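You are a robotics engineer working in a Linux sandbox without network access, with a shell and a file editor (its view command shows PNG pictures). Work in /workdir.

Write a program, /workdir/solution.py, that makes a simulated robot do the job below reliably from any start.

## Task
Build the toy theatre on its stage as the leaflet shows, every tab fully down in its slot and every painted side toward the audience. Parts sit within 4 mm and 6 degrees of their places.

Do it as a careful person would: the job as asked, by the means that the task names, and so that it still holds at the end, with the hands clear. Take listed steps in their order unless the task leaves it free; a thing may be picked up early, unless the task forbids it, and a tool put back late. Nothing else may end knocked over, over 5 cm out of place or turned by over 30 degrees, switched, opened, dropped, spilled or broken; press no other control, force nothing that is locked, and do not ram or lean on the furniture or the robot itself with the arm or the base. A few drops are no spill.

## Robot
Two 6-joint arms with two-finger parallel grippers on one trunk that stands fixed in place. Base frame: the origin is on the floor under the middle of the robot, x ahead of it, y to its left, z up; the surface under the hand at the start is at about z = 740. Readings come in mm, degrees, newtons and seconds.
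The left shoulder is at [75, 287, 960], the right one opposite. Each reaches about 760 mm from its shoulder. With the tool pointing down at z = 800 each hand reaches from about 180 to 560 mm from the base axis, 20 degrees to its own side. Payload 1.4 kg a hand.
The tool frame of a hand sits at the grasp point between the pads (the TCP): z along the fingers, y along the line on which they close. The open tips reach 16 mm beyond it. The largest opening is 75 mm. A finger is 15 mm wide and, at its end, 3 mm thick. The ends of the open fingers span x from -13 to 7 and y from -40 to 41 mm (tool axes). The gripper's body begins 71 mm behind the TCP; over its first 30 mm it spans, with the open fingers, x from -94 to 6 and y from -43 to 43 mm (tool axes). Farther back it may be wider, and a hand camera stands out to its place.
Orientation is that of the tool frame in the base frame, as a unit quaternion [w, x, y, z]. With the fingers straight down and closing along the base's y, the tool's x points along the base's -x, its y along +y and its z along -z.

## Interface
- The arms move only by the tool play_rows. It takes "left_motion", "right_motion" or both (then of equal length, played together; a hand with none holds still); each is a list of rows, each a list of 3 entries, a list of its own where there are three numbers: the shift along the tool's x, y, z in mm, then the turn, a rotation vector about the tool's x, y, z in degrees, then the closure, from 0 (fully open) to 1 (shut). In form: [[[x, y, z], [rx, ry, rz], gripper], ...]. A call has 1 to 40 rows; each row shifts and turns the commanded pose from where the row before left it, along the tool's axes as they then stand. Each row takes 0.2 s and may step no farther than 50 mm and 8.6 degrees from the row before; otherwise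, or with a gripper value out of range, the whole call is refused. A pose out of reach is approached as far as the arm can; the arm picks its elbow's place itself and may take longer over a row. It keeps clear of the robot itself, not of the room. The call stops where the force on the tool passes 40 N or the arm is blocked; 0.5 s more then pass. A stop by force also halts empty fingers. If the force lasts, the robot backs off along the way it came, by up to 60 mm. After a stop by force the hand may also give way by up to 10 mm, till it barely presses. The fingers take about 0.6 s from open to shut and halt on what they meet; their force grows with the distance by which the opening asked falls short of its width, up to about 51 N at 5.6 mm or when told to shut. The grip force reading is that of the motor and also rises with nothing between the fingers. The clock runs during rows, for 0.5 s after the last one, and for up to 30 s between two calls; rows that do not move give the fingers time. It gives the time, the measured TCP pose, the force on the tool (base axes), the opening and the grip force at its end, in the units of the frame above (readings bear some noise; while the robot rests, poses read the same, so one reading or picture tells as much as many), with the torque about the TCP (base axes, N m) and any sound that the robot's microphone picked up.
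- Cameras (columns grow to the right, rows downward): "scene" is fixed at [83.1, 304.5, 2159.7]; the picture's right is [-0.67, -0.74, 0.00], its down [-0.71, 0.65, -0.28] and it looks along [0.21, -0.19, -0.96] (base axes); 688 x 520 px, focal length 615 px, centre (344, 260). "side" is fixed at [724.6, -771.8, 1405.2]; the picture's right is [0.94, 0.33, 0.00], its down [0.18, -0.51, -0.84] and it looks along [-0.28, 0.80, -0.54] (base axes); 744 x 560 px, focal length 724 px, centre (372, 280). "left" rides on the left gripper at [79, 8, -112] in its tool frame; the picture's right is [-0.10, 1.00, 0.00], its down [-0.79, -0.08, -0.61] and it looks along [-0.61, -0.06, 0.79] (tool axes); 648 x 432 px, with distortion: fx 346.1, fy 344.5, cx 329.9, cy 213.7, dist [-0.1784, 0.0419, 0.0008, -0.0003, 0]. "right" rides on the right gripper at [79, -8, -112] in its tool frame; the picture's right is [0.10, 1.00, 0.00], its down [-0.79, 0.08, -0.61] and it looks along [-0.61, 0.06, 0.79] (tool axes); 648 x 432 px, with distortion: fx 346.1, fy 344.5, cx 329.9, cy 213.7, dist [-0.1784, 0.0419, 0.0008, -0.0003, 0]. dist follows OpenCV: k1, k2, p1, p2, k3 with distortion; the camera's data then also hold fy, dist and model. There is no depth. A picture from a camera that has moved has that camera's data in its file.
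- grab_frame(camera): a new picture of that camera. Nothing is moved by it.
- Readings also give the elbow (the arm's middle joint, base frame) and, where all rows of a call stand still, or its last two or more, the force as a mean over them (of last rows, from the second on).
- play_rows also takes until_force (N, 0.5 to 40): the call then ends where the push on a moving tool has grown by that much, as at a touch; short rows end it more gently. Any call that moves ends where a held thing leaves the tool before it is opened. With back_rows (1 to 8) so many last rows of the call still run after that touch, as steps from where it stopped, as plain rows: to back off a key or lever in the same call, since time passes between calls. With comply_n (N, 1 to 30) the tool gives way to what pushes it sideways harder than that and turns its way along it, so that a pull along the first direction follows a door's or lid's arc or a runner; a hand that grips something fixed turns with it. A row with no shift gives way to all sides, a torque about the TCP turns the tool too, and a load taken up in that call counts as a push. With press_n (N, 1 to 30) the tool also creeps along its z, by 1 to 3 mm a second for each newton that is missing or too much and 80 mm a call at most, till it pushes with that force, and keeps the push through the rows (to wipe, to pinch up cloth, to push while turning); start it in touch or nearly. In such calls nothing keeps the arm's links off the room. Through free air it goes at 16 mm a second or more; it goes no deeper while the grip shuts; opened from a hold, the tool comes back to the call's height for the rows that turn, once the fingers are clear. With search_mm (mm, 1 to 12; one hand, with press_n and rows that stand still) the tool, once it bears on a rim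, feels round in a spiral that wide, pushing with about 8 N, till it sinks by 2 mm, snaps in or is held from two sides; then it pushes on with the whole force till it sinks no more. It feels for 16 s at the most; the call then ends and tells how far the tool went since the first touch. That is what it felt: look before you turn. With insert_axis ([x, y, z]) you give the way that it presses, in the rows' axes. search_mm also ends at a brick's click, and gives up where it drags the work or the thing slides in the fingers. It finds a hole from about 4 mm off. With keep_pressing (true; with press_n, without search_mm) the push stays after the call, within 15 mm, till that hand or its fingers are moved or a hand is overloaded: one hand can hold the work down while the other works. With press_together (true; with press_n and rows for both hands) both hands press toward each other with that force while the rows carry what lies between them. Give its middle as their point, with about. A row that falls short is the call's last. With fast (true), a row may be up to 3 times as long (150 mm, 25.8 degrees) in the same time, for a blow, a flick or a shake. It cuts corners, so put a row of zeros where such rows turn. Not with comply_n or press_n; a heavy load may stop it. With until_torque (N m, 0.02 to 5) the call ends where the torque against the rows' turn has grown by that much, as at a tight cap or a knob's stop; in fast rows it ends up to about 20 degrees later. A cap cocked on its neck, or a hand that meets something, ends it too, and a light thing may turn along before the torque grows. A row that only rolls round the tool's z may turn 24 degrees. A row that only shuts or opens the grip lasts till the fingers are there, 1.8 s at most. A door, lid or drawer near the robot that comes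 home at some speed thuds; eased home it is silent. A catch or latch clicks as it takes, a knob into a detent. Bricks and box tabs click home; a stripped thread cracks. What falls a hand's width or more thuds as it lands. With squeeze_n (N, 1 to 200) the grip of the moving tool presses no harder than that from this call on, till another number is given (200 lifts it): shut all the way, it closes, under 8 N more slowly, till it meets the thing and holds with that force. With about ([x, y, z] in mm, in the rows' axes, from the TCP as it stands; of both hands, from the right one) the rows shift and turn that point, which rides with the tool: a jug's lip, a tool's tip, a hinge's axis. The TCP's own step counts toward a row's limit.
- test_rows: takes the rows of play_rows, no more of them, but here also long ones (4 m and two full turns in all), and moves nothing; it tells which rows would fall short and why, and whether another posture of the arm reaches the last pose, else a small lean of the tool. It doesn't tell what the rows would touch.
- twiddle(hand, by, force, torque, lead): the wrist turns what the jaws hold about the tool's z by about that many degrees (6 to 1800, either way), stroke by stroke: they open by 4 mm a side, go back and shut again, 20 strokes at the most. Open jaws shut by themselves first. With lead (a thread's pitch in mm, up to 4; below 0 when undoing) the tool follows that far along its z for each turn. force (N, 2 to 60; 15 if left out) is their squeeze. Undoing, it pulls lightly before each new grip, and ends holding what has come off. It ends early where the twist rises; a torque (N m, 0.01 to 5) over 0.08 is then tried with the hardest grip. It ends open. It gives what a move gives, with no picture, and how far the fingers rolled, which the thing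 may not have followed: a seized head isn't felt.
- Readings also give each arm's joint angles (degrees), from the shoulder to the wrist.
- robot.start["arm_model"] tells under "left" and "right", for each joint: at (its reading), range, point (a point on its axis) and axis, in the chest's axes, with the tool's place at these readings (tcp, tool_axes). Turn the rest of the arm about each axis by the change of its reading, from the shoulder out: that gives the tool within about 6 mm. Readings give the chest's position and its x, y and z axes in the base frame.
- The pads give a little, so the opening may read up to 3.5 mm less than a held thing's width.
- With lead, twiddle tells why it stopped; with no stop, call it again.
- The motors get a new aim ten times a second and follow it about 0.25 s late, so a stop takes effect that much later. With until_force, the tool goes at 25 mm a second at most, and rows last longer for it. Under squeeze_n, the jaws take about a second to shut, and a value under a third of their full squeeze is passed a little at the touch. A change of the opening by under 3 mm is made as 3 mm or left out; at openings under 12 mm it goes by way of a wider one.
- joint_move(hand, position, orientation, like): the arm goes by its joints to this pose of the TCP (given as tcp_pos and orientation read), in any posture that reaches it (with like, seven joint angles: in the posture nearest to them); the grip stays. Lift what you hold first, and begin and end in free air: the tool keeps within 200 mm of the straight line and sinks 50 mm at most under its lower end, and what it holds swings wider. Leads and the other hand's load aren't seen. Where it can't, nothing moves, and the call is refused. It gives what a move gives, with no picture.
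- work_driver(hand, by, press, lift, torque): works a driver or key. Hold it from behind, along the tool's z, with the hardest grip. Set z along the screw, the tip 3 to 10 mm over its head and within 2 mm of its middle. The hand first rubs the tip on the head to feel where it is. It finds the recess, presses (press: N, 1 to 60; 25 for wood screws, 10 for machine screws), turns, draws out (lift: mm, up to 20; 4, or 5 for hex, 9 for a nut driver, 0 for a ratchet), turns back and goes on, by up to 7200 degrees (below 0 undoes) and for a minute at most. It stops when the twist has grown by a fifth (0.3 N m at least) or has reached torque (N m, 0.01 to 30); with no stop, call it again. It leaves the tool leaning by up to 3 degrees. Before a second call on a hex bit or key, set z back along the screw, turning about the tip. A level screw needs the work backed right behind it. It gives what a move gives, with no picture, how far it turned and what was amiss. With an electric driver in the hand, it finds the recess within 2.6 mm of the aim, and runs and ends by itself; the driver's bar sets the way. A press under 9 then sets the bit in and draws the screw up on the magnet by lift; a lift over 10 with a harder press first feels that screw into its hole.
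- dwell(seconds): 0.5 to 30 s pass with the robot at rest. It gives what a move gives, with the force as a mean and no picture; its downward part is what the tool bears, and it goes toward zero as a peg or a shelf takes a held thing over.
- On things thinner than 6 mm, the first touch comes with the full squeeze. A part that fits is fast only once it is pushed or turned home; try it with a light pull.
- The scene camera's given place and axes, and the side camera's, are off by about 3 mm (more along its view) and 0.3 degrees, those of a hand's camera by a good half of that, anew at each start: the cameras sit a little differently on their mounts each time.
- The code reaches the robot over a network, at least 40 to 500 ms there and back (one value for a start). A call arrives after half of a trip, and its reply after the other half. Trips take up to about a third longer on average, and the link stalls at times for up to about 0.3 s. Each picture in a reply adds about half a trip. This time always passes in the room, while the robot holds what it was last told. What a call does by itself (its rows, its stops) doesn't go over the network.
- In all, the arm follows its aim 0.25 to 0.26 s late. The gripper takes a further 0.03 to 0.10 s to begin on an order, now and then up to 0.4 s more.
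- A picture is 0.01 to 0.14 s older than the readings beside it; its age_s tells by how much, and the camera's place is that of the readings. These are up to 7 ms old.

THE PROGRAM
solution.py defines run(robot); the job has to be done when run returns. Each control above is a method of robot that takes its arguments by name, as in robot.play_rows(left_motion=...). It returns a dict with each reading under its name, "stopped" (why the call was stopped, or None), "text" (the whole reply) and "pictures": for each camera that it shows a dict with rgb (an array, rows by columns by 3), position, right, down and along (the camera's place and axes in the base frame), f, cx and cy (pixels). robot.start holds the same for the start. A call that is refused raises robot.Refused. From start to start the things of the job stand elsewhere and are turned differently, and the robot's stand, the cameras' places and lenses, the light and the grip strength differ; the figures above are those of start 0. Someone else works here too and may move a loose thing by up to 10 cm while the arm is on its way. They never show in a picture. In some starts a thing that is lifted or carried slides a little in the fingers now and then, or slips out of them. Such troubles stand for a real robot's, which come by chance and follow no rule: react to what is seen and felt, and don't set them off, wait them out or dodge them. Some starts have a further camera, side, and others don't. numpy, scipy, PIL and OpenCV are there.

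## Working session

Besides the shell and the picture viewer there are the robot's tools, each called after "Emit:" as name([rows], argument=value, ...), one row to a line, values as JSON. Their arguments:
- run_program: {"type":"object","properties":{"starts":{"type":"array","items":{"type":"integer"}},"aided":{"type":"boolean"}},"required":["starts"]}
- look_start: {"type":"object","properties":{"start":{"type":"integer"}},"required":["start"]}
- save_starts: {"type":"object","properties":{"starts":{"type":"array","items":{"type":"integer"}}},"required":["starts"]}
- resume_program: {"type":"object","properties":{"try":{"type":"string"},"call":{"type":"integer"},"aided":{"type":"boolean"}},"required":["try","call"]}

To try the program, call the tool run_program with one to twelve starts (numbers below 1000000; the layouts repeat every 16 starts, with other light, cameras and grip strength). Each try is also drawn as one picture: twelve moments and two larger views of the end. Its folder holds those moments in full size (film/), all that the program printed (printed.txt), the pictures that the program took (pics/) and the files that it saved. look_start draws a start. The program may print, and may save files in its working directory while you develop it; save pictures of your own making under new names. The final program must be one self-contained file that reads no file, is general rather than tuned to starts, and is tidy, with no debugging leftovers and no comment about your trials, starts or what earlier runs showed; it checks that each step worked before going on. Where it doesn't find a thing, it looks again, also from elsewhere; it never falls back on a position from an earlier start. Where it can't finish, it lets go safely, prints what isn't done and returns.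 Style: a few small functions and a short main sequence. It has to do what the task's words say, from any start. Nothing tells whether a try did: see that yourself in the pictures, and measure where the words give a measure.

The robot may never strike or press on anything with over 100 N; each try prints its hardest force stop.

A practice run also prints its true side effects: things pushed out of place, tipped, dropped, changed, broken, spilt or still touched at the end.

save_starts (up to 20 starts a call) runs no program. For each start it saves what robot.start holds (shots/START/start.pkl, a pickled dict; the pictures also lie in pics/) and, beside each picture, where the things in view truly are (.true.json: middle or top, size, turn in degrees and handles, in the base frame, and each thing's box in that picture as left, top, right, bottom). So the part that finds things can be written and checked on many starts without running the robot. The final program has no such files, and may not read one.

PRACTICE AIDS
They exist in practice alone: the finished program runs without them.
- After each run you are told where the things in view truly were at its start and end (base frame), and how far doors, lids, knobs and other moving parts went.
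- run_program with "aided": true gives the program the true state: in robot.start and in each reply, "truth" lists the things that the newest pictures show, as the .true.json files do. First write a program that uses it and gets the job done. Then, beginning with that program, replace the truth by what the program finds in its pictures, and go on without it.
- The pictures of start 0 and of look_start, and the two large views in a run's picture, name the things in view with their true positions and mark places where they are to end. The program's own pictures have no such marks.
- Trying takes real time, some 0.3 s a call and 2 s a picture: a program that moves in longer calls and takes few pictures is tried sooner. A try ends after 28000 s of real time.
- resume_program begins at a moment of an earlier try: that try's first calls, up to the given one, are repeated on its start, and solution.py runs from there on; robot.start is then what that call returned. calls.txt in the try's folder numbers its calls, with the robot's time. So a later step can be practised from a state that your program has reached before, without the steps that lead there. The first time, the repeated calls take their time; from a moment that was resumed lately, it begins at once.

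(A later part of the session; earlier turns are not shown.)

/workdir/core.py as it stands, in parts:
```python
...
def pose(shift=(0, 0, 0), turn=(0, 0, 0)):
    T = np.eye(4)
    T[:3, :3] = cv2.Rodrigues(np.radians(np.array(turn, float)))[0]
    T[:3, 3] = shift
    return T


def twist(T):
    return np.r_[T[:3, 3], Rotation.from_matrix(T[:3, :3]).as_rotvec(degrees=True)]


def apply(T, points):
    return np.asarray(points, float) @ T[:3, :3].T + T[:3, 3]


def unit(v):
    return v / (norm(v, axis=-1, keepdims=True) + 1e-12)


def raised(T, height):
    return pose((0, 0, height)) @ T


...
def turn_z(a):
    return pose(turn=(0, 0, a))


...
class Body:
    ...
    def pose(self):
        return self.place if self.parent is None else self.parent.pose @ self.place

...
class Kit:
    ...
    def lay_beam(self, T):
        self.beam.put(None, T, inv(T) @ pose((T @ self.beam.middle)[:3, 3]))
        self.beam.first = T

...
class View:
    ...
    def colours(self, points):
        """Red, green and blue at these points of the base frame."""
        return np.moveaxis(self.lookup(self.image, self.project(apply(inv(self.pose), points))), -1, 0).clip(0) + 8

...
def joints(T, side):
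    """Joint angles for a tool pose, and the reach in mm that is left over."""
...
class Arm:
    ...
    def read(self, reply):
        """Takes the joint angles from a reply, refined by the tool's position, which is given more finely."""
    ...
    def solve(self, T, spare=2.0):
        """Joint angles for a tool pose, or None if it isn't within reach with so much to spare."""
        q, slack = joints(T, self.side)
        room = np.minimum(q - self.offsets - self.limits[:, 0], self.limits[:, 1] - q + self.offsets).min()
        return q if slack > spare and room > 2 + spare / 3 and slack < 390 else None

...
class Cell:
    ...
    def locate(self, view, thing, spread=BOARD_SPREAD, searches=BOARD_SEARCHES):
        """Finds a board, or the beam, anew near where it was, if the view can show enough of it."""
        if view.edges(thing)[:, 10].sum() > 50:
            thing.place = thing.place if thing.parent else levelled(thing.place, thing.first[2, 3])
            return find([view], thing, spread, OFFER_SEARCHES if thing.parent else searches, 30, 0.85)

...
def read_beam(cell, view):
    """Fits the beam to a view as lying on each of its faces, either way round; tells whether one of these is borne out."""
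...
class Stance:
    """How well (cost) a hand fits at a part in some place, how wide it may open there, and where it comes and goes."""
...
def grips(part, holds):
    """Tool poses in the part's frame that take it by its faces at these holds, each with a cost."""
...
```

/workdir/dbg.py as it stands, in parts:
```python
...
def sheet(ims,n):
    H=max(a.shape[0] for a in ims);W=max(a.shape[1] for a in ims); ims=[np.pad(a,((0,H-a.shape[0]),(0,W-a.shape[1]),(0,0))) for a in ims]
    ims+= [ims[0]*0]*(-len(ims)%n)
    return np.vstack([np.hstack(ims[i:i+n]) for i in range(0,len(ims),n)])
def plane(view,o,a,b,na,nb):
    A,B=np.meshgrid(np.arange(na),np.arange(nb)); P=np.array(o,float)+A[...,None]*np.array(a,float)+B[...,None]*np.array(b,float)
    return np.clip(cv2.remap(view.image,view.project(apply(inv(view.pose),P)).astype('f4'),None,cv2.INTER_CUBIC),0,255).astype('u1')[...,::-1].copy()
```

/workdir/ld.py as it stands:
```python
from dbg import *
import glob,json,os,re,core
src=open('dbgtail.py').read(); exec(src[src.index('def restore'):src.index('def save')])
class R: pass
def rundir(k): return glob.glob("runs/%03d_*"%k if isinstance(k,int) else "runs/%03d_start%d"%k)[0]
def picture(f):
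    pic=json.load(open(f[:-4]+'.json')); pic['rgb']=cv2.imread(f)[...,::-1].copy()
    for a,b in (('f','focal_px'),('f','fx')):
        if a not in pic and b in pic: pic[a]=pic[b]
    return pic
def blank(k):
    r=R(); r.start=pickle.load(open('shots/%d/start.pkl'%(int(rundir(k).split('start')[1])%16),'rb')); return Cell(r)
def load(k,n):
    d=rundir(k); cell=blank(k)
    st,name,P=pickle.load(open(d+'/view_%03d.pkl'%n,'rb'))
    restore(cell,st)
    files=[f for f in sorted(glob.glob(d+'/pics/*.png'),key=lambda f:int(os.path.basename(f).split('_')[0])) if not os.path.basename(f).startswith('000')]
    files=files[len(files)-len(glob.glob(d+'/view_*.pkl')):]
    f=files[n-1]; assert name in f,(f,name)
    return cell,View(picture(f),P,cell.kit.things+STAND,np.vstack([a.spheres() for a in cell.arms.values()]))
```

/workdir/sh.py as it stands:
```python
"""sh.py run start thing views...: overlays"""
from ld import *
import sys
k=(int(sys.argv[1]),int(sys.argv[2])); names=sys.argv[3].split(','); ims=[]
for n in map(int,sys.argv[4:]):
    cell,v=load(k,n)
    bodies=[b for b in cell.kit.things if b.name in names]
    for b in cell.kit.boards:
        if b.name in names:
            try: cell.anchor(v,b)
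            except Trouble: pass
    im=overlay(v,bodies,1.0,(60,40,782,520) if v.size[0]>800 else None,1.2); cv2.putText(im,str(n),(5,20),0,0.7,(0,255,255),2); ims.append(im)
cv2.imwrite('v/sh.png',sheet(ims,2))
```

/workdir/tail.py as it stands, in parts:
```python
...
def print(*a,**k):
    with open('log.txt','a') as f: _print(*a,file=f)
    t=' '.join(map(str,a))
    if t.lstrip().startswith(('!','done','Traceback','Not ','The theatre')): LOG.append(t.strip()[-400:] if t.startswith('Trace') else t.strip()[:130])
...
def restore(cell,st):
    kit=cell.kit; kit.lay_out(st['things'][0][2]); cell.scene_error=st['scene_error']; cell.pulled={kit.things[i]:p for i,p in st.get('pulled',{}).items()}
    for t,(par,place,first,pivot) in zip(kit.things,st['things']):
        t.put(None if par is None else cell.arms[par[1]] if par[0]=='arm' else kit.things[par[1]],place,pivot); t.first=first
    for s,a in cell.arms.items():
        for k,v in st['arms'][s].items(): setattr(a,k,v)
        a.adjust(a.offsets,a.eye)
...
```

Emit:
run_program(starts=[105,109,110,106,108,96,98,101])

```text
start 105: the program ran to its end; ended at 1127 s after 420 calls; force stops 0; side effects: none; picture: runs/033_start105/film.png
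truly, at the start (base frame, mm): toy stage middle [439.0, -2.0, 760.0], turned -91.0 degrees; cream bridge middle [420.0, 331.0, 795.0], turned -91.0 degrees; black gondola middle [363.0, 229.0, 781.0], turned -91.0 degrees; teal wave strip middle [310.0, 324.0, 771.0], turned -91.0 degrees; red harlequin figure middle [355.0, -311.0, 791.0], turned -91.0 degrees; pink lady figure middle [354.0, -367.0, 791.0], turned -91.0 degrees; white clown figure middle [356.0, -199.0, 794.0], turned -91.0 degrees; black doctor figure middle [355.0, -255.0, 792.0], turned -91.0 degrees; orange house middle [473.0, 210.0, 822.0], turned -91.0 degrees; pink house middle [474.0, 300.0, 822.0], turned -91.0 degrees; blue backdrop middle [531.0, 279.0, 829.0], turned -91.0 degrees; left red curtain middle [521.0, -215.0, 822.0], turned -91.0 degrees; right red curtain middle [520.0, -295.0, 822.0], turned -91.0 degrees; gold mask crest middle [300.0, -282.0, 784.0], turned -91.0 degrees; striped column middle [464.0, -329.0, 829.0], turned -91.0 degrees; striped column middle [464.0, -376.0, 829.0], turned -91.0 degrees
truly, at the end (base frame, mm): toy stage middle [427.0, -2.0, 760.0], turned -92.0 degrees; cream bridge middle [485.0, -4.0, 800.0], turned -92.0 degrees; black gondola middle [457.0, -4.0, 786.0], turned -92.0 degrees; teal wave strip middle [429.0, -2.0, 776.0], turned -92.0 degrees; red harlequin figure middle [403.0, 53.0, 796.0], turned -92.0 degrees; pink lady figure middle [401.0, 16.0, 796.0], turned -92.0 degrees; white clown figure middle [400.0, -20.0, 799.0], turned -92.0 degrees; black doctor figure middle [399.0, -56.0, 797.0], turned -92.0 degrees; orange house middle [484.0, 80.0, 827.0], turned -92.0 degrees; pink house middle [482.0, -88.0, 827.0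], turned -92.0 degrees; blue backdrop middle [529.0, 281.0, 829.0], turned -90.0 degrees; left red curtain middle [521.0, -215.0, 822.0], turned -91.0 degrees; right red curtain middle [520.0, -295.0, 822.0], turned -91.0 degrees; gold mask crest middle [300.0, -282.0, 784.0], turned -91.0 degrees; striped column middle [464.0, -329.0, 829.0], turned -91.0 degrees; striped column middle [463.0, -376.0, 829.0], turned -91.0 degrees
!TROUBLE no grip reaches both its place and its goal t1040 c386 p108 r1138 ['run', 'build', 'attempt', 'set_part', 'carry']
!TROUBLE no grip reaches both its place and its goal t1077 c392 p109 r1162 ['run', 'build', 'attempt', 'set_part', 'carry']
!TROUBLE no grip reaches both its place and its goal t1077 c393 p110 r1167 ['run', 'build', 'attempt', 'set_part', 'carry']
!TROUBLE no grip reaches both its place and its goal t1077 c394 p111 r1172 ['run', 'build', 'attempt', 'set_part', 'carry']
Not in place: beam, backdrop, left curtain, right curtain, crest, left column, right column
done t1127 c420 p114 r1205

start 109: the program ran to its end; ended at 1826 s after 576 calls; force stops 0; side effects: none; picture: runs/033_start109/film.png
truly, at the start (base frame, mm): toy stage middle [431.0, 18.0, 760.0], turned -91.0 degrees; cream bridge middle [411.0, 351.0, 795.0], turned -91.0 degrees; black gondola middle [354.0, 249.0, 781.0], turned -91.0 degrees; teal wave strip middle [300.0, 344.0, 771.0], turned -91.0 degrees; red harlequin figure middle [346.0, -291.0, 791.0], turned -91.0 degrees; pink lady figure middle [345.0, -347.0, 791.0], turned -91.0 degrees; white clown figure middle [348.0, -179.0, 794.0], turned -91.0 degrees; black doctor figure middle [347.0, -235.0, 792.0], turned -91.0 degrees; orange house middle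 [464.0, 230.0, 822.0], turned -91.0 degrees; pink house middle [465.0, 320.0, 822.0], turned -91.0 degrees; blue backdrop middle [522.0, 299.0, 829.0], turned -91.0 degrees; left red curtain middle [512.0, -195.0, 822.0], turned -91.0 degrees; right red curtain middle [511.0, -275.0, 822.0], turned -91.0 degrees; gold mask crest middle [291.0, -262.0, 784.0], turned -91.0 degrees; striped column middle [456.0, -309.0, 829.0], turned -91.0 degrees; striped column middle [455.0, -356.0, 829.0], turned -91.0 degrees
truly, at the end (base frame, mm): toy stage middle [431.0, 18.0, 760.0], turned -91.0 degrees; cream bridge middle [489.0, 17.0, 800.0], turned -91.0 degrees; black gondola middle [461.0, 17.0, 786.0], turned -91.0 degrees; teal wave strip middle [433.0, 18.0, 776.0], turned -91.0 degrees; red harlequin figure middle [406.0, 73.0, 796.0], turned -91.0 degrees; pink lady figure middle [405.0, 36.0, 796.0], turned -91.0 degrees; white clown figure middle [404.0, 0.0, 799.0], turned -91.0 degrees; black doctor figure middle [404.0, -36.0, 797.0], turned -91.0 degrees; orange house middle [494.0, 101.0, 827.0], turned -91.0 degrees; pink house middle [488.0, -67.0, 827.0], turned -91.0 degrees; blue backdrop middle [513.0, 17.0, 834.0], turned -91.0 degrees; left red curtain middle [378.0, 111.0, 827.0], turned -91.0 degrees; right red curtain middle [376.0, -73.0, 827.0], turned -91.0 degrees; gold mask crest middle [349.0, 20.0, 939.0], turned -91.0 degrees; striped column middle [350.0, 136.0, 834.0], turned -91.0 degrees; striped column middle [347.0, -97.0, 834.0], turned -91.0 degrees
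The theatre is built.
done t1825 c576 p164 r1940

start 110: the program ran to its end; ended at 1556 s after 500 calls; force stops 0; side effects: none; picture: runs/033_start110/film.png
truly, at the start (base frame, mm): toy stage middle [386.0, 22.0, 760.0], turned -89.0 degrees; cream bridge middle [356.0, 354.0, 795.0], turned -89.0 degrees; black gondola middle [302.0, 251.0, 781.0], turned -89.0 degrees; teal wave strip middle [246.0, 344.0, 771.0], turned -89.0 degrees; red harlequin figure middle [310.0, -289.0, 791.0], turned -89.0 degrees; pink lady figure middle [311.0, -345.0, 791.0], turned -89.0 degrees; white clown figure middle [308.0, -177.0, 794.0], turned -89.0 degrees; black doctor figure middle [309.0, -233.0, 792.0], turned -89.0 degrees; orange house middle [413.0, 235.0, 822.0], turned -89.0 degrees; pink house middle [411.0, 325.0, 822.0], turned -89.0 degrees; blue backdrop middle [468.0, 306.0, 829.0], turned -89.0 degrees; left red curtain middle [473.0, -188.0, 822.0], turned -89.0 degrees; right red curtain middle [475.0, -268.0, 822.0], turned -89.0 degrees; gold mask crest middle [254.0, -261.0, 784.0], turned -89.0 degrees; striped column middle [420.0, -304.0, 829.0], turned -89.0 degrees; striped column middle [421.0, -351.0, 829.0], turned -89.0 degrees
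truly, at the end (base frame, mm): toy stage middle [386.0, 22.0, 760.0], turned -89.0 degrees; cream bridge middle [444.0, 23.0, 800.0], turned -89.0 degrees; black gondola middle [416.0, 22.0, 786.0], turned -89.0 degrees; teal wave strip middle [388.0, 22.0, 776.0], turned -89.0 degrees; red harlequin figure middle [359.0, 76.0, 796.0], turned -89.0 degrees; pink lady figure middle [359.0, 40.0, 796.0], turned -89.0 degrees; white clown figure middle [360.0, 3.0, 799.0], turned -89.0 degrees; black doctor figure middle [360.0, -33.0, 797.0], turned -89.0 degrees; orange house middle [446.0, 107.0, 827.0], turned -89.0 degrees; pink house middle [448.0, -61.0, 827.0], turned -89.0 degrees; blue backdrop middle [474.0, 23.0, 834.0], turned -89.0 degrees; left red curtain middle [330.0, 113.0, 827.0], turned -89.0 degrees; right red curtain middle [333.0, -70.0, 827.0], turned -89.0 degrees; gold mask crest middle [254.0, -261.0, 784.0], turned -89.0 degrees; striped column middle [302.0, 137.0, 834.0], turned -89.0 degrees; striped column middle [305.0, -95.0, 834.0], turned -89.0 degrees
!TROUBLE the beam is not seen where it should be t150 c44 p17 r119 ['inspect_beam', 'read_beam', 'locate', 'find', 'find']
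!find failed v17 beam
!TROUBLE the beam is not seen where it should be t150 c44 p17 r131 ['inspect_beam', 'read_beam', 'locate', 'find', 'find']
!find failed v17 beam
!TROUBLE the beam cannot be passed from hand to hand t1506 c490 p141 r1656 ['run', 'build', 'attempt', 'set_beam', 'offer_beam']
!TROUBLE the beam cannot be passed from hand to hand t1538 c497 p144 r1682 ['run', 'build', 'attempt', 'set_beam', 'offer_beam']
Not in place: beam, crest
done t1556 c500 p145 r1692

start 106: the program ran to its end; ended at 2171 s after 799 calls; force stops 0; side effects: none; picture: runs/033_start106/film.png
truly, at the start (base frame, mm): toy stage middle [523.0, 52.0, 760.0], turned -90.0 degrees; cream bridge middle [496.0, 384.0, 795.0], turned -90.0 degrees; black gondola middle [442.0, 281.0, 781.0], turned -90.0 degrees; teal wave strip middle [386.0, 374.0, 771.0], turned -90.0 degrees; red harlequin figure middle [446.0, -259.0, 791.0], turned -90.0 degrees; pink lady figure middle [446.0, -315.0, 791.0], turned -90.0 degrees; white clown figure middle [445.0, -147.0, 794.0], turned -90.0 degrees; black doctor figure middle [445.0, -204.0, 792.0], turned -90.0 degrees; orange house middle [552.0, 264.0, 822.0], turned -90.0 degrees; pink house middle [551.0, 354.0, 822.0], turned -90.0 degrees; blue backdrop middle [608.0, 334.0, 829.0], turned -90.0 degrees; left red curtain middle [610.0, -160.0, 822.0], turned -90.0 degrees; right red curtain middle [611.0, -239.0, 822.0], turned -90.0 degrees; gold mask crest middle [391.0, -231.0, 784.0], turned -90.0 degrees; striped column middle [556.0, -275.0, 829.0], turned -90.0 degrees; striped column middle [556.0, -322.0, 829.0], turned -90.0 degrees
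truly, at the end (base frame, mm): toy stage middle [493.0, 49.0, 760.0], turned -89.0 degrees; cream bridge middle [551.0, 50.0, 800.0], turned -89.0 degrees; black gondola middle [523.0, 49.0, 786.0], turned -90.0 degrees; teal wave strip middle [495.0, 49.0, 776.0], turned -89.0 degrees; red harlequin figure middle [466.0, 103.0, 796.0], turned -89.0 degrees; pink lady figure middle [467.0, 67.0, 796.0], turned -89.0 degrees; white clown figure middle [467.0, 31.0, 799.0], turned -90.0 degrees; orange house middle [550.0, 134.0, 827.0], turned -89.0 degrees; pink house middle [555.0, -34.0, 827.0], turned -89.0 degrees; blue backdrop middle [579.0, 50.0, 834.0], turned -90.0 degrees; left red curtain middle [441.0, 141.0, 827.0], turned -89.0 degrees; right red curtain middle [440.0, -43.0, 827.0], turned -89.0 degrees; gold mask crest middle [411.0, 50.0, 939.0], turned -89.0 degrees; striped column middle [410.0, 165.0, 834.0], turned -89.0 degrees; striped column middle [412.0, -67.0, 834.0], turned -81.0 degrees; red arch beam middle [411.0, 49.0, 909.0], turned -89.0 degrees
!TROUBLE a place is out of reach t611 c230 p51 r596 ['grasp', 'approach', 'glide', 'line', 'need']
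The theatre is built.
done t2171 c799 p170 r2217

start 108: the program ran to its end; ended at 2418 s after 896 calls; force stops 0; side effects: none; picture: runs/033_start108/film.png
truly, at the start (base frame, mm): toy stage middle [529.0, 111.0, 760.0], turned -89.0 degrees; cream bridge middle [499.0, 443.0, 795.0], turned -89.0 degrees; black gondola middle [446.0, 339.0, 781.0], turned -89.0 degrees; teal wave strip middle [389.0, 433.0, 771.0], turned -89.0 degrees; red harlequin figure middle [455.0, -200.0, 791.0], turned -89.0 degrees; pink lady figure middle [456.0, -256.0, 791.0], turned -89.0 degrees; white clown figure middle [453.0, -89.0, 794.0], turned -89.0 degrees; black doctor figure middle [454.0, -145.0, 792.0], turned -89.0 degrees; orange house middle [556.0, 324.0, 822.0], turned -89.0 degrees; pink house middle [554.0, 414.0, 822.0], turned -89.0 degrees; blue backdrop middle [612.0, 395.0, 829.0], turned -89.0 degrees; left red curtain middle [618.0, -99.0, 822.0], turned -89.0 degrees; right red curtain middle [619.0, -179.0, 822.0], turned -89.0 degrees; gold mask crest middle [399.0, -173.0, 784.0], turned -89.0 degrees; striped column middle [565.0, -215.0, 829.0], turned -89.0 degrees; striped column middle [566.0, -262.0, 829.0], turned -89.0 degrees
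truly, at the end (base frame, mm): toy stage middle [490.0, 112.0, 760.0], turned -89.0 degrees; cream bridge middle [548.0, 113.0, 800.0], turned -89.0 degrees; black gondola middle [520.0, 112.0, 786.0], turned -89.0 degrees; teal wave strip middle [492.0, 112.0, 776.0], turned -89.0 degrees; red harlequin figure middle [463.0, 165.0, 796.0], turned -89.0 degrees; pink lady figure middle [464.0, 129.0, 796.0], turned -89.0 degrees; white clown figure middle [465.0, 93.0, 799.0], turned -89.0 degrees; black doctor figure middle [465.0, 56.0, 797.0], turned -89.0 degrees; orange house middle [547.0, 196.0, 827.0], turned -89.0 degrees; pink house middle [550.0, 29.0, 827.0], turned -89.0 degrees; blue backdrop middle [576.0, 113.0, 834.0], turned -89.0 degrees; left red curtain middle [435.0, 203.0, 827.0], turned -89.0 degrees; right red curtain middle [438.0, 19.0, 827.0], turned -89.0 degrees; gold mask crest middle [408.0, 111.0, 939.0], turned -89.0 degrees; striped column middle [407.0, 226.0, 834.0], turned -90.0 degrees; striped column middle [410.0, -5.0, 834.0], turned -89.0 degrees
!look again backdrop t1368 c517 p113 r1520
The theatre is built.
done t2418 c896 p190 r2498

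start 96: the program ran to its end; ended at 2046 s after 774 calls; force stops 0; side effects: none; picture: runs/033_start96/film.png
truly, at the start (base frame, mm): toy stage middle [485.0, 40.0, 760.0], turned -90.0 degrees; cream bridge middle [460.0, 372.0, 795.0], turned -90.0 degrees; black gondola middle [405.0, 270.0, 781.0], turned -90.0 degrees; teal wave strip middle [350.0, 364.0, 771.0], turned -90.0 degrees; red harlequin figure middle [405.0, -270.0, 791.0], turned -90.0 degrees; pink lady figure middle [405.0, -326.0, 791.0], turned -90.0 degrees; white clown figure middle [405.0, -158.0, 794.0], turned -90.0 degrees; black doctor figure middle [405.0, -215.0, 792.0], turned -90.0 degrees; orange house middle [515.0, 252.0, 822.0], turned -90.0 degrees; pink house middle [515.0, 342.0, 822.0], turned -90.0 degrees; blue backdrop middle [572.0, 322.0, 829.0], turned -90.0 degrees; left red curtain middle [570.0, -172.0, 822.0], turned -90.0 degrees; right red curtain middle [570.0, -252.0, 822.0], turned -90.0 degrees; gold mask crest middle [350.0, -242.0, 784.0], turned -90.0 degrees; striped column middle [515.0, -287.0, 829.0], turned -90.0 degrees; striped column middle [515.0, -334.0, 829.0], turned -90.0 degrees
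truly, at the end (base frame, mm): toy stage middle [446.0, 38.0, 760.0], turned -89.0 degrees; cream bridge middle [503.0, 38.0, 800.0], turned -89.0 degrees; black gondola middle [475.0, 37.0, 786.0], turned -89.0 degrees; teal wave strip middle [448.0, 37.0, 776.0], turned -89.0 degrees; red harlequin figure middle [419.0, 91.0, 796.0], turned -90.0 degrees; pink lady figure middle [420.0, 55.0, 796.0], turned -90.0 degrees; white clown figure middle [420.0, 19.0, 799.0], turned -89.0 degrees; black doctor figure middle [420.0, -17.0, 797.0], turned -90.0 degrees; orange house middle [503.0, 122.0, 827.0], turned -89.0 degrees; pink house middle [504.0, -45.0, 827.0], turned -90.0 degrees; blue backdrop middle [531.0, 38.0, 834.0], turned -89.0 degrees; left red curtain middle [394.0, 129.0, 827.0], turned -89.0 degrees; right red curtain middle [393.0, -54.0, 827.0], turned -90.0 degrees; gold mask crest middle [364.0, 38.0, 939.0], turned -89.0 degrees; striped column middle [363.0, 153.0, 834.0], turned -92.0 degrees; striped column middle [365.0, -79.0, 834.0], turned -89.0 degrees
!look again backdrop t1194 c469 p113 r1262
The theatre is built.
done t2046 c774 p182 r2086

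start 98: the program ran to its end; ended at 1943 s after 683 calls; force stops 0; side effects: none; picture: runs/033_start98/film.png
truly, at the start (base frame, mm): toy stage middle [490.0, -4.0, 760.0], turned -90.0 degrees; cream bridge middle [466.0, 328.0, 795.0], turned -90.0 degrees; black gondola middle [411.0, 225.0, 781.0], turned -90.0 degrees; teal wave strip middle [356.0, 320.0, 771.0], turned -90.0 degrees; red harlequin figure middle [410.0, -314.0, 791.0], turned -90.0 degrees; pink lady figure middle [409.0, -370.0, 791.0], turned -90.0 degrees; white clown figure middle [410.0, -203.0, 794.0], turned -90.0 degrees; black doctor figure middle [410.0, -259.0, 792.0], turned -90.0 degrees; orange house middle [521.0, 208.0, 822.0], turned -90.0 degrees; pink house middle [521.0, 298.0, 822.0], turned -90.0 degrees; blue backdrop middle [577.0, 278.0, 829.0], turned -90.0 degrees; left red curtain middle [575.0, -216.0, 822.0], turned -90.0 degrees; right red curtain middle [575.0, -296.0, 822.0], turned -90.0 degrees; gold mask crest middle [355.0, -286.0, 784.0], turned -90.0 degrees; striped column middle [519.0, -331.0, 829.0], turned -90.0 degrees; striped column middle [519.0, -378.0, 829.0], turned -90.0 degrees
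truly, at the end (base frame, mm): toy stage middle [463.0, -6.0, 760.0], turned -89.0 degrees; cream bridge middle [522.0, -4.0, 800.0], turned -89.0 degrees; black gondola middle [493.0, -6.0, 786.0], turned -89.0 degrees; teal wave strip middle [465.0, -6.0, 776.0], turned -89.0 degrees; red harlequin figure middle [437.0, 48.0, 796.0], turned -89.0 degrees; pink lady figure middle [437.0, 11.0, 796.0], turned -89.0 degrees; white clown figure middle [438.0, -25.0, 799.0], turned -89.0 degrees; black doctor figure middle [439.0, -61.0, 797.0], turned -89.0 degrees; orange house middle [520.0, 79.0, 827.0], turned -89.0 degrees; pink house middle [523.0, -89.0, 827.0], turned -89.0 degrees; blue backdrop middle [550.0, -4.0, 834.0], turned -89.0 degrees; left red curtain middle [408.0, 86.0, 827.0], turned -89.0 degrees; right red curtain middle [411.0, -98.0, 827.0], turned -89.0 degrees; gold mask crest middle [382.0, -6.0, 939.0], turned -89.0 degrees; striped column middle [379.0, 109.0, 834.0], turned -88.0 degrees; striped column middle [384.0, -123.0, 834.0], turned -89.0 degrees
!TROUBLE the beam cannot be laid on a rack t580 c216 p44 r530 ['run', 'build', 'attempt', 'pull_near', 'park_beam']
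The theatre is built.
done t1942 c683 p160 r1999

start 101: the program ran to its end; ended at 1749 s after 560 calls; force stops 0; side effects: none; picture: runs/033_start101/film.png
truly, at the start (base frame, mm): toy stage middle [446.0, -85.0, 760.0], turned -90.0 degrees; cream bridge middle [421.0, 247.0, 795.0], turned -90.0 degrees; black gondola middle [366.0, 145.0, 781.0], turned -90.0 degrees; teal wave strip middle [311.0, 239.0, 771.0], turned -90.0 degrees; red harlequin figure middle [365.0, -395.0, 791.0], turned -90.0 degrees; pink lady figure middle [365.0, -451.0, 791.0], turned -90.0 degrees; white clown figure middle [366.0, -283.0, 794.0], turned -90.0 degrees; black doctor figure middle [365.0, -339.0, 792.0], turned -90.0 degrees; orange house middle [476.0, 127.0, 822.0], turned -90.0 degrees; pink house middle [476.0, 217.0, 822.0], turned -90.0 degrees; blue backdrop middle [533.0, 197.0, 829.0], turned -90.0 degrees; left red curtain middle [531.0, -297.0, 822.0], turned -90.0 degrees; right red curtain middle [530.0, -376.0, 822.0], turned -90.0 degrees; gold mask crest middle [310.0, -366.0, 784.0], turned -90.0 degrees; striped column middle [475.0, -412.0, 829.0], turned -90.0 degrees; striped column middle [475.0, -459.0, 829.0], turned -90.0 degrees
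truly, at the end (base frame, mm): toy stage middle [446.0, -85.0, 760.0], turned -90.0 degrees; cream bridge middle [504.0, -85.0, 800.0], turned -90.0 degrees; black gondola middle [476.0, -85.0, 786.0], turned -90.0 degrees; teal wave strip middle [448.0, -86.0, 776.0], turned -90.0 degrees; red harlequin figure middle [420.0, -31.0, 796.0], turned -90.0 degrees; pink lady figure middle [420.0, -68.0, 796.0], turned -90.0 degrees; white clown figure middle [420.0, -103.0, 799.0], turned -90.0 degrees; black doctor figure middle [420.0, -140.0, 797.0], turned -90.0 degrees; orange house middle [502.0, -1.0, 827.0], turned -90.0 degrees; pink house middle [504.0, -169.0, 827.0], turned -90.0 degrees; blue backdrop middle [532.0, -85.0, 834.0], turned -90.0 degrees; left red curtain middle [392.0, 7.0, 827.0], turned -90.0 degrees; right red curtain middle [392.0, -177.0, 827.0], turned -90.0 degrees; gold mask crest middle [365.0, -84.0, 939.0], turned -90.0 degrees; striped column middle [364.0, 31.0, 834.0], turned -90.0 degrees; striped column middle [364.0, -201.0, 834.0], turned -90.0 degrees
The theatre is built.
done t1749 c560 p156 r1906
```

```bash
cd /workdir; grep -E "^==|shove|TROUBLE|^cal|pick" runs/033_start105/log.txt | cut -c1-140 | head -32; echo; sed -n '/== straighten/,$p' runs/033_start109/log.txt | cut -c1-120; grep "released backdrop" runs/033_start109/log.txt;  echo; grep -E "^beam|spot|^cal" runs/033_start110/log.txt | cut -c1-140; for s in 106 108 96 98 101; do sed -n '/== straighten/,$p' runs/033_start$s/log.txt | grep -E "grip 4|straightened" | tr '\n' ' '; echo; done
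```

```text
cal t138 c39 p15 r102 [449.4  -8.8 771.9   0.    0.   -2.3] [array([ 2. , -0.9,  0.4, -4.5,  1.9, -1.5]), array([-1.8, -0.2,  0.3, -0.7, -1.
== pull right rack t151 c43 p17 r123
== pull left rack t151 c43 p17 r123
       shove -51 t186 c65 p18 r154 [-46.1   0.2  -1.4]
== bridge t201 c71 p19 r165
   pick bridge t201 c71 p19 r165 left cost 4.8 pinch(0,50) z=(-0.00,-0.64,-0.77) open 29
== gondola t281 c105 p32 r273
   pick gondola t281 c105 p32 r273 left cost 4.9 pinch(2,28) z=(-0.00,-0.64,-0.77) open 29
== wave t407 c152 p43 r407
   pick wave t407 c152 p43 r408 left cost 6.4 pinch(24,16) z=(0.00,-0.17,-0.98) open 21
== pull stage t503 c181 p50 r506
       shove -25 t552 c199 p51 r536 [-16.2  -0.2   0.5]
== harlequin t572 c205 p52 r548
   pick harlequin t572 c205 p52 r548 right cost 4.8 pinch(0,44) z=(-0.00,0.50,-0.87) open 29
== lady t635 c228 p59 r622
   pick lady t635 c228 p59 r622 right cost 4.4 pinch(0,44) z=(-0.00,0.34,-0.94) open 29
== clown t700 c255 p68 r698
   pick clown t700 c255 p68 r698 right cost 5.2 pinch(-0,36) z=(0.00,0.17,-0.98) open 29
== doctor t774 c290 p81 r789
   pick doctor t774 c290 p81 r789 right cost 4.9 pinch(-0,44) z=(-0.00,0.17,-0.98) open 29
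== pink house t842 c318 p90 r875
   pick pink house t842 c318 p90 r876 left cost 5.7 pinch(14,75) z=(-0.00,-0.64,-0.77) open 29
== orange house t969 c360 p101 r1046
   pick orange house t969 c360 p101 r1048 left cost 5.9 pinch(0,100) z=(0.00,-0.50,-0.87) open 29
== backdrop t1040 c386 p108 r1137
   !TROUBLE no grip reaches both its place and its goal t1040 c386 p108 r1138 ['run', 'build', 'attempt', 'set_part', 'carry']
== backdrop t1077 c392 p109 r1161
   !TROUBLE no grip reaches both its place and its goal t1077 c392 p109 r1162 ['run', 'build', 'attempt', 'set_part', 'carry']
== backdrop t1077 c393 p110 r1166
   !TROUBLE no grip reaches both its place and its goal t1077 c393 p110 r1167 ['run', 'build', 'attempt', 'set_part', 'carry']
== backdrop t1077 c394 p111 r1171
   !TROUBLE no grip reaches both its place and its goal t1077 c394 p111 r1172 ['run', 'build', 'attempt', 'set_part', 'carry']

== straighten t1622 c530 p157 r1808
   look again backdrop t1622 c530 p157 r1808
       post 0.25
       loc v158 stage n141 0.77 at[-2.3 -1.8 -3.8  0.3  0.3 -0.1]
     fit v158 backdrop n51 0.78 mv[-0.1 -0.8 -0.5  0.1  0.9  0.1]
       loc v159 stage n63 0.84 at[ 1.2 -4.   0.5 -0.2 -0.1 -0.4]
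       grip 4.5 5.0
       grip 29.0 29.1
   look again backdrop t1681 c543 p159 r1847
       post 0.62
       loc v160 stage n98 0.77 at[-1.8 -2.5 -1.6  0.1 -0.  -0.1]
     fit v160 backdrop n116 0.82 mv[-0.  -0.6  0.   0.1 -2.3 -0.1]
       loc v161 stage n61 0.84 at[ 1.2 -4.   0.9 -0.1 -0.2 -0.4]
       grip 4.5 3.9
       grip 29.0 29.1
   look again backdrop t1738 c557 p161 r1886
       post 0.60
       loc v162 stage n121 0.84 at[-1.2 -2.2 -1.6  0.1 -0.  -0.2]
     fit v162 backdrop n117 0.80 mv[ 0.  -0.2  0.2  0.2 -2.7  0.2]
       loc v163 stage n56 0.83 at[ 1.4 -4.6  0.5 -0.2 -0.2 -0.4]
       grip 4.5 3.9
       grip 29.0 29.1
   straightened [0. 0. 0. 0. 0. 0.]
       loc v164 stage n176 0.88 at[ 0.8 -0.4 -0.2  0.   0.   0. ]
       loc v164 left rack n390 1.00 at[ 0.1 -2.  -0.8 -0.   0.1  0. ]
       loc v164 right rack n274 0.83 at[ 1.4  0.4 -5.4  0.   0.   0.1]
The theatre is built.
done t1825 c576 p164 r1940
   released backdrop True [-0.1  0.1  0.3 -0.1 -3.3 -0. ]

cal t136 c40 p15 r99 [391.7   5.6 771.9   0.    0.   -1.7] [array([ 2.5, -0.1, -0.4, -3.7, -0.9,  1. ]), array([-1.9, -0.4,  0.8,  1.3,  2.2
       spot [-152.   -0.  -22.   -0.   -0.    0.]
beam t150 c44 p17 r131 [-153.4   -1.6  -22.    -0.    -0.    -0.6]
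       spot [-148.    8.  -22.   -0.   -0.    0.]
beam t1414 c468 p134 r1558 [-152.    -1.8  -22.    -0.     0.   179.6]
       spot [-124.    8.  -22.    0.   -0. -177.]
       spot [-124.    8.  -22.    0.   -0. -177.]
beam t1472 c483 p138 r1620 [-129.8   -1.9  -10.    -2.3   90.     2.3]
       spot [-136.     7.4  -10.    -2.4   90.     2.4]
       spot [-136.     7.4  -10.    -2.4   90.     2.4]
beam t1506 c490 p141 r1656 [-129.2   -1.9  -10.    -2.6   90.     2.6]
       spot [-136.     7.4  -10.    -2.4   90.     2.4]
       spot [-136.     7.4  -10.    -2.4   90.     2.4]
beam t1538 c497 p144 r1682 [-131.7   -1.4  -10.    -2.2   90.     2.2]
       spot [-136.     7.4  -10.    -2.4   90.     2.4]
       grip 4.5 4.0    straightened [-0.1 -1.4 -0.2  0.1  0.3 -0.4] 
       grip 4.5 4.1    straightened [ 0.4  1.2 -0.3  0.2  0.  -0.2] 
   straightened [ 0.1 -0.2  0.2 -0.   0.   0. ] 
       grip 4.5 4.1        grip 4.5 4.1    straightened [ 0.1 -0.3 -0.   0.1  0.2 -0. ] 
   straightened [ 0.2  0.1 -0.5 -0.5 -0.2 -0.1] 
```

```bash
cd /workdir; sed -n '/== review/,$p' runs/033_start110/log.txt | grep -v "fit v13[12]" | cut -c1-170 | head -36; python3 sh.py 33 110 beam 17 134 136 138
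```

```text
== review t1296 c451 p130 r1428
       post 0.77
       loc v131 stage n132 0.85 at[-1.4 -2.4 -0.4 -0.2  0.1 -0.2]
       post 0.71
       loc v132 stage n150 0.88 at[-1.   1.7 -0.   0.2  0.   0.1]
       loc v133 stage n287 0.90 at[ 0.1 -0.1  0.1  0.   0.  -0. ]
       loc v133 left rack n347 0.97 at[-1.4  0.6  0.1  0.   0.  -0. ]
       loc v133 right rack n266 0.99 at[-0.1  0.3 -0.3  0.  -0.  -0.1]
       spot [-148.    8.  -22.   -0.   -0.    0.]
       post 1.00
     fit v134 beam n306 0.80 mv[ -4.5 -10.1   1.4   0.   -0.4  -0.1]
     fit v134 beam n303 0.93 mv[ 4.   9.8  1.3  0.5  1.3 -0.4]
     fit v134 beam n163 0.68 mv[ -2.2 -10.   -3.5   0.2   0.7  -0. ]
     fit v134 beam n261 0.91 mv[-11.9   3.2   1.4  -0.5   0.9  -0.7]
     fit v134 beam n269 0.96 mv[ 4.6 -9.6 -1.3  0.5 -1.4  0.4]
     fit v134 beam n276 0.80 mv[-4.7 10.3 -1.4  0.3  0.6  0. ]
     fit v134 beam n252 0.83 mv[-11.5  -3.4  -1.4  -0.5  -0.8   0.7]
     fit v134 beam n160 0.61 mv[-1.9 10.1  3.5  0.2 -0.7  0. ]
beam t1414 c468 p134 r1558 [-152.    -1.8  -22.    -0.     0.   179.6]
   pick beam t1414 c468 p134 r1562 left cost 6.8 pinch(0,17) z=(-0.00,0.00,-1.00) open 50
     fit v135 beam n291 0.92 mv[ 0.8 -0.8  3.6  0.2  1.1  0.1]
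       grip 0 21.4
   !stopped c475 play_rows stopped in row 5 (left hand): the held thing left the tool; the commanded pose is now the measured one
   !TROUBLE stopped in row 5 (left hand): the held thing left the tool; the commanded pose is now the measured one t1442 c475 p135 r1582 ['set_beam', 'park_beam', 'lay_do
set_beam beam: stopped in row 5 (left hand): the held thing left the tool; the commanded pose is now the measured one
       grip 0 0.0
       loc v136 stage n281 0.89 at[ 0.1 -0.1  0.1  0.   0.   0. ]
       loc v136 left rack n344 0.97 at[-1.4  0.6  0.1  0.   0.  -0. ]
       loc v136 right rack n265 0.99 at[-0.1  0.3 -0.3  0.  -0.  -0.1]
       spot [-124.    8.  -22.    0.   -0. -177.]
       loc v137 stage n266 0.88 at[ 0.1 -0.1  0.1  0.   0.   0. ]
       loc v137 left rack n345 0.97 at[-1.4  0.6  0.1  0.   0.  -0. ]
       loc v137 right rack n274 0.99 at[-0.1  0.3 -0.3  0.  -0.  -0. ]
       spot [-124.    8.  -22.    0.   -0. -177.]
       post 1.00
     fit v138 beam n320 0.80 mv[-4.1 10.1  2.  -0.9 -1.2  0.8]
```

View /workdir/v/sh.png

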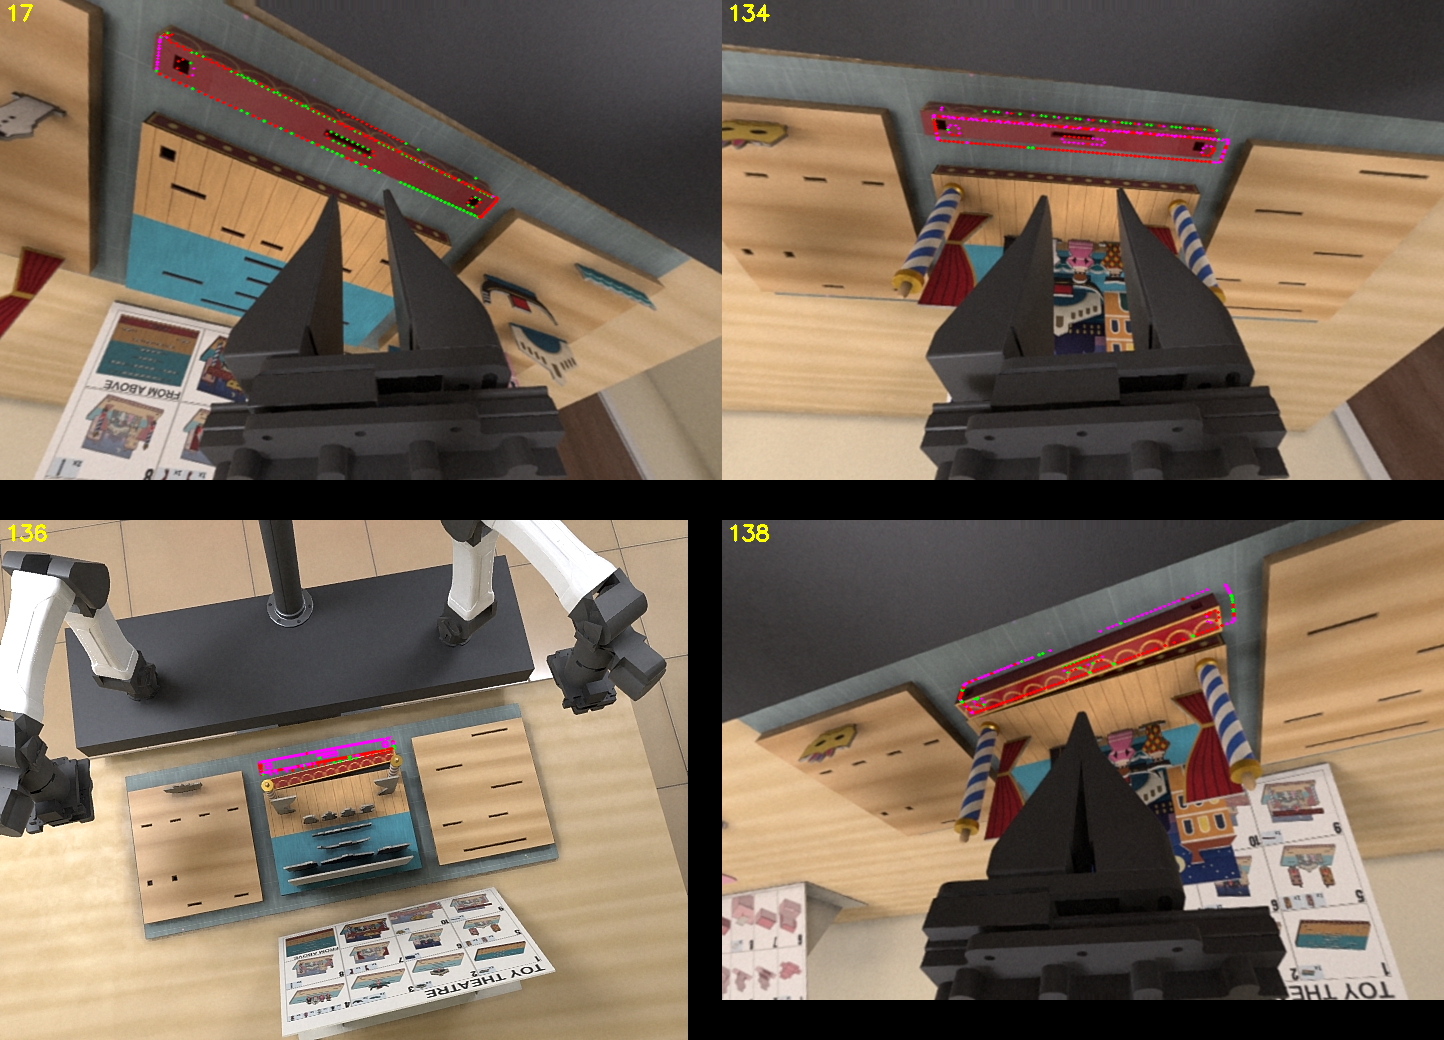

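```bash
cd /workdir; cat > t86.py <<'E'
from ld import *
cell=blank((33,105)); restore(cell,pickle.load(open(glob.glob('runs/033_start105/st_386*')[0],'rb'))); kit=cell.kit; p=kit.parts['backdrop']
print([twist(b.place) for b in kit.boards], twist(kit.beam.place))
goal=kit.stage.pose@p.goal[1]
for (G,c) in grips(p,p.holds):
    for arm in cell.arms.values():
        s=[joints(T@G,arm.side)[1] for T in (p.pose,goal)]
        if min(s)>8:
            st=[Stance(cell,arm,p,T,G).cost for T in (p.pose,goal)]
            ok=[[arm.solve(raised(T@G,h),sp) is not None for h,sp in ((0,8),(15,5),(36,1))] for T in (p.pose,goal)]
            if min(st)<np.inf and min(s)>17: print(arm.name,'(%.0f,%.0f) zy %.2f cam %.0f'%(*apply(G,(-1,0,5))[1:],G[1,2],G[1,0]*10),np.round(s),np.round(st,1),np.array(ok,int).ravel())
E
python3 t86.py | head -40
cat > t87.py <<'E'
from ld import *
import sys
for d in sorted(glob.glob('runs/026_*')+glob.glob('runs/033_*')):
    k=(int(d[5:8]),int(d.split('start')[1])); L=open(d+'/log.txt').read().split('\n')
    for i,l in enumerate(L):
        if l.startswith('beam t'):
            n=int(l.split()[3][1:]); cell,v=load(k,n); kit=cell.kit; b=kit.beam
            x=np.array(l.split('[')[1].strip(']').split(),float); T=kit.stage.first@pose(x[:3],x[3:]); kit.lay_beam(T)
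            if not read_beam(cell,v): continue
            T=b.place; cell.locate(v,b); out=[]
            for S in (b.place,b.place@turn_z(180)):
                cam=apply(inv(S),v.pose[:3,3]); u=-unit(cam-(-11,0,12))[0]
                if u>0.25:
                    up,lo=[v.colours(apply(S,[(-11,y,z) for y in range(-100,101)])) for z in (15,5.5)]
                    out.append('%s face %.2f up %.2f lo %.2f'%('front' if S is b.place else 'BACK',u,np.log(up[1]).std(),np.log(lo[1]).std()))
            print(k,n,np.rint(x[3:]),out)
E
python3 t87.py
```

```text
[array([435.56,  -9.7 , 774.8 ,  -0.27,  -0.13,  -3.05]), array([396.91, 276.91, 767.08,  -0.13,  -0.3 ,  -1.16]), array([ 411.99, -291.6 ,  764.38,   -0.44,    0.1 ,   -2.26])] [273.84   6.11 749.91   0.     0.   177.74]
left (15,126) zy -0.50 cam -9 [44. 29.] [inf 8.3] [1 1 0 1 1 1]
left (30,126) zy -0.50 cam -9 [39. 32.] [inf 7.8] [0 0 0 1 1 1]
left (0,126) zy -0.77 cam 6 [42. 30.] [inf 8.8] [0 0 0 1 1 1]
left (30,126) zy -0.64 cam 8 [40. 18.] [ inf 13.5] [0 0 0 1 1 1]
left (45,126) zy -0.50 cam -9 [33. 34.] [inf 7.4] [0 0 0 1 1 1]
left (-15,126) zy -0.77 cam 6 [46. 27.] [inf 9.7] [0 0 0 1 1 1]
left (15,126) zy -0.77 cam 6 [36. 33.] [inf 8.2] [0 0 0 1 1 1]
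left (0,126) zy -0.87 cam 5 [32. 51.] [inf 10.] [0 0 0 1 1 1]
left (45,126) zy -0.64 cam -8 [25. 47.] [inf 6.2] [0 0 0 1 1 1]
left (45,126) zy -0.64 cam 8 [35. 21.] [ inf 11.2] [0 0 0 1 1 1]
left (60,126) zy -0.50 cam -9 [27. 36.] [inf 7.1] [0 0 0 1 1 1]
left (30,126) zy -0.77 cam 6 [31. 36.] [inf 7.8] [0 0 0 1 1 1]
left (75,126) zy -0.34 cam -9 [30. 26.] [inf 9.6] [0 0 0 1 1 1]
left (15,126) zy -0.87 cam 5 [26. 53.] [inf 7.9] [0 0 0 1 1 1]
left (60,126) zy -0.64 cam -8 [18. 48.] [inf 6.2] [0 0 0 1 1 1]
left (60,126) zy -0.64 cam 8 [30. 24.] [inf 9.9] [0 0 0 1 1 1]
left (75,126) zy -0.50 cam -9 [21. 38.] [inf  7.] [0 0 0 1 1 1]
left (92,90) zy -0.17 cam -10 [43. 27.] [inf 9.2] [1 1 1 1 1 1]
left (45,126) zy -0.77 cam 6 [25. 38.] [inf 7.5] [0 0 0 1 1 1]
left (90,126) zy -0.34 cam -9 [24. 28.] [inf 8.9] [0 0 0 1 1 1]
left (92,90) zy -0.34 cam -9 [33. 39.] [inf 7.4] [1 1 0 1 1 1]
left (30,126) zy -0.87 cam 5 [19. 54.] [inf 7.1] [0 0 0 1 1 1]
left (75,126) zy -0.64 cam 8 [24. 26.] [inf 9.1] [0 0 0 1 1 1]
left (92,90) zy -0.50 cam -9 [22. 48.] [inf 6.4] [0 0 0 1 1 1]
left (92,90) zy -0.50 cam 9 [41. 27.] [inf  9.] [1 0 0 1 1 1]
left (60,126) zy -0.77 cam 6 [19. 39.] [inf 7.2] [0 0 0 1 1 1]
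left (90,126) zy -0.64 cam 8 [19. 28.] [inf 8.6] [0 0 0 1 1 1]
left (92,90) zy -0.64 cam 8 [28. 40.] [inf 7.5] [0 0 0 1 1 1]
(26, 50) 17 [-0. -0. -0.] ['front face 0.41 up 0.16 lo 0.10']
(26, 50) 153 [ 0. -0.  1.] ['front face 0.54 up 0.22 lo 0.13']
(26, 52) 16 [-0.  0.  4.] ['BACK face 0.48 up 0.06 lo 0.06']
(26, 52) 128 [-0.  0.  4.] ['BACK face 0.53 up 0.07 lo 0.08']
(26, 54) 17 [ 0. -0.  0.] ['front face 0.47 up 0.21 lo 0.12']
(26, 54) 140 [ 0. -0.  0.] ['front face 0.46 up 0.22 lo 0.11']
(26, 55) 16 [ 127.    0. -127.] ['front face 0.84 up 0.36 lo 0.10']
(26, 55) 143 [-1. 90.  1.] ['front face 0.68 up 0.27 lo 0.15']
(26, 56) 17 [ 0. -0.  0.] ['front face 0.41 up 0.20 lo 0.08']
(26, 56) 156 [-0. -0. -1.] ['front face 0.53 up 0.23 lo 0.09']
(26, 59) 17 [ 0. -0.  0.] ['front face 0.41 up 0.14 lo 0.09']
(26, 59) 134 [-0. -0. -0.] ['front face 0.41 up 0.18 lo 0.09']
(26, 60) 17 [ -0.   0. 180.] ['BACK face 0.33 up 0.09 lo 0.07']
(26, 60) 153 [ 0. -0.  2.] ['front face 0.53 up 0.17 lo 0.11']
(26, 63) 16 [-0.  0. -0.] ['BACK face 0.52 up 0.07 lo 0.09']
(26, 63) 133 [-0.  0. -0.] ['BACK face 0.46 up 0.07 lo 0.10']
(33, 101) 18 [ 127.    1. -127.] ['front face 0.94 up 0.33 lo 0.05']
(33, 101) 139 [ 127.    0. -127.] ['front face 0.80 up 0.46 lo 0.12']
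(33, 105) 17 [ -0.   0. 180.] ['BACK face 0.44 up 0.12 lo 0.14']
(33, 106) 18 [ -0.  -0. 180.] ['BACK face 0.33 up 0.11 lo 0.08']
(33, 106) 142 [ -0.  -0. 180.] ['BACK face 0.52 up 0.06 lo 0.06']
(33, 108) 17 [ -0.   0. 180.] ['BACK face 0.34 up 0.11 lo 0.08']
(33, 108) 162 [  -0.   -0. -179.] ['BACK face 0.53 up 0.18 lo 0.12']
(33, 109) 17 [ 0. -0.  0.] ['front face 0.43 up 0.17 lo 0.05']
(33, 109) 139 [ 0. -0.  1.] ['front face 0.49 up 0.20 lo 0.08']
(33, 110) 17 [-0. -0. -1.] ['front face 0.34 up 0.15 lo 0.08']
(33, 110) 134 [ -0.   0. 180.] ['BACK face 0.35 up 0.14 lo 0.09']
(33, 110) 138 [-2. 90.  2.] ['front face 0.81 up 0.45 lo 0.31']
(33, 110) 141 [-3. 90.  3.] ['front face 0.81 up 0.42 lo 0.26']
(33, 110) 144 [-2. 90.  2.] ['front face 0.86 up 0.37 lo 0.15']
(33, 96) 18 [ 0. -0.  0.] ['front face 0.48 up 0.21 lo 0.07']
(33, 96) 156 [ 0. -0.  0.] ['front face 0.51 up 0.19 lo 0.09']
(33, 98) 17 [-0. -0. -0.] ['front face 0.42 up 0.19 lo 0.08']
(33, 98) 132 [ 0. -0.  0.] ['front face 0.48 up 0.25 lo 0.11']
```

```bash
cd /workdir; cat > t88.py <<'E'
from ld import *
import sys
out=[]
for d in sorted(glob.glob('runs/026_*')+glob.glob('runs/033_*')):
    k=(int(d[5:8]),int(d.split('start')[1])); L=open(d+'/log.txt').read().split('\n')
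    for i,l in enumerate(L):
        if l.startswith('beam t'):
            n=int(l.split()[3][1:]); cell,v=load(k,n); kit=cell.kit; b=kit.beam
            x=np.array(l.split('[')[1].strip(']').split(),float); T=kit.stage.first@pose(x[:3],x[3:]); kit.lay_beam(T)
            try: cell.locate(v,b)
            except Trouble: continue
            for S in (b.place,b.place@turn_z(180)):
                cam=apply(inv(S),v.pose[:3,3]); u=-unit(cam-(-11,0,12))[0]
                if u>0.25:
                    im=plane(v,apply(S,(-11,132,27)),-S[:3,1]/2,-S[:3,2]/2,528,60)
                    out.append((k,n,S is b.place,u,im,v,S))
pickle.dump([o[:5] for o in out],open('faces.pkl','wb'))
ims=[]
for k,n,f,u,im,v,S in out:
    im=np.clip(im*2.0,0,255).astype('u1'); im=np.pad(im,((14,0),(0,4),(0,0))); cv2.putText(im,'%d v%d %s %.2f'%(k[1],n,'front' if f else 'BACK',u),(2,11),0,0.4,(0,255,255),1); ims.append(im)
cv2.imwrite('v/f.png',sheet(ims,3))
E
python3 t88.py
```

```text
(no output)
```

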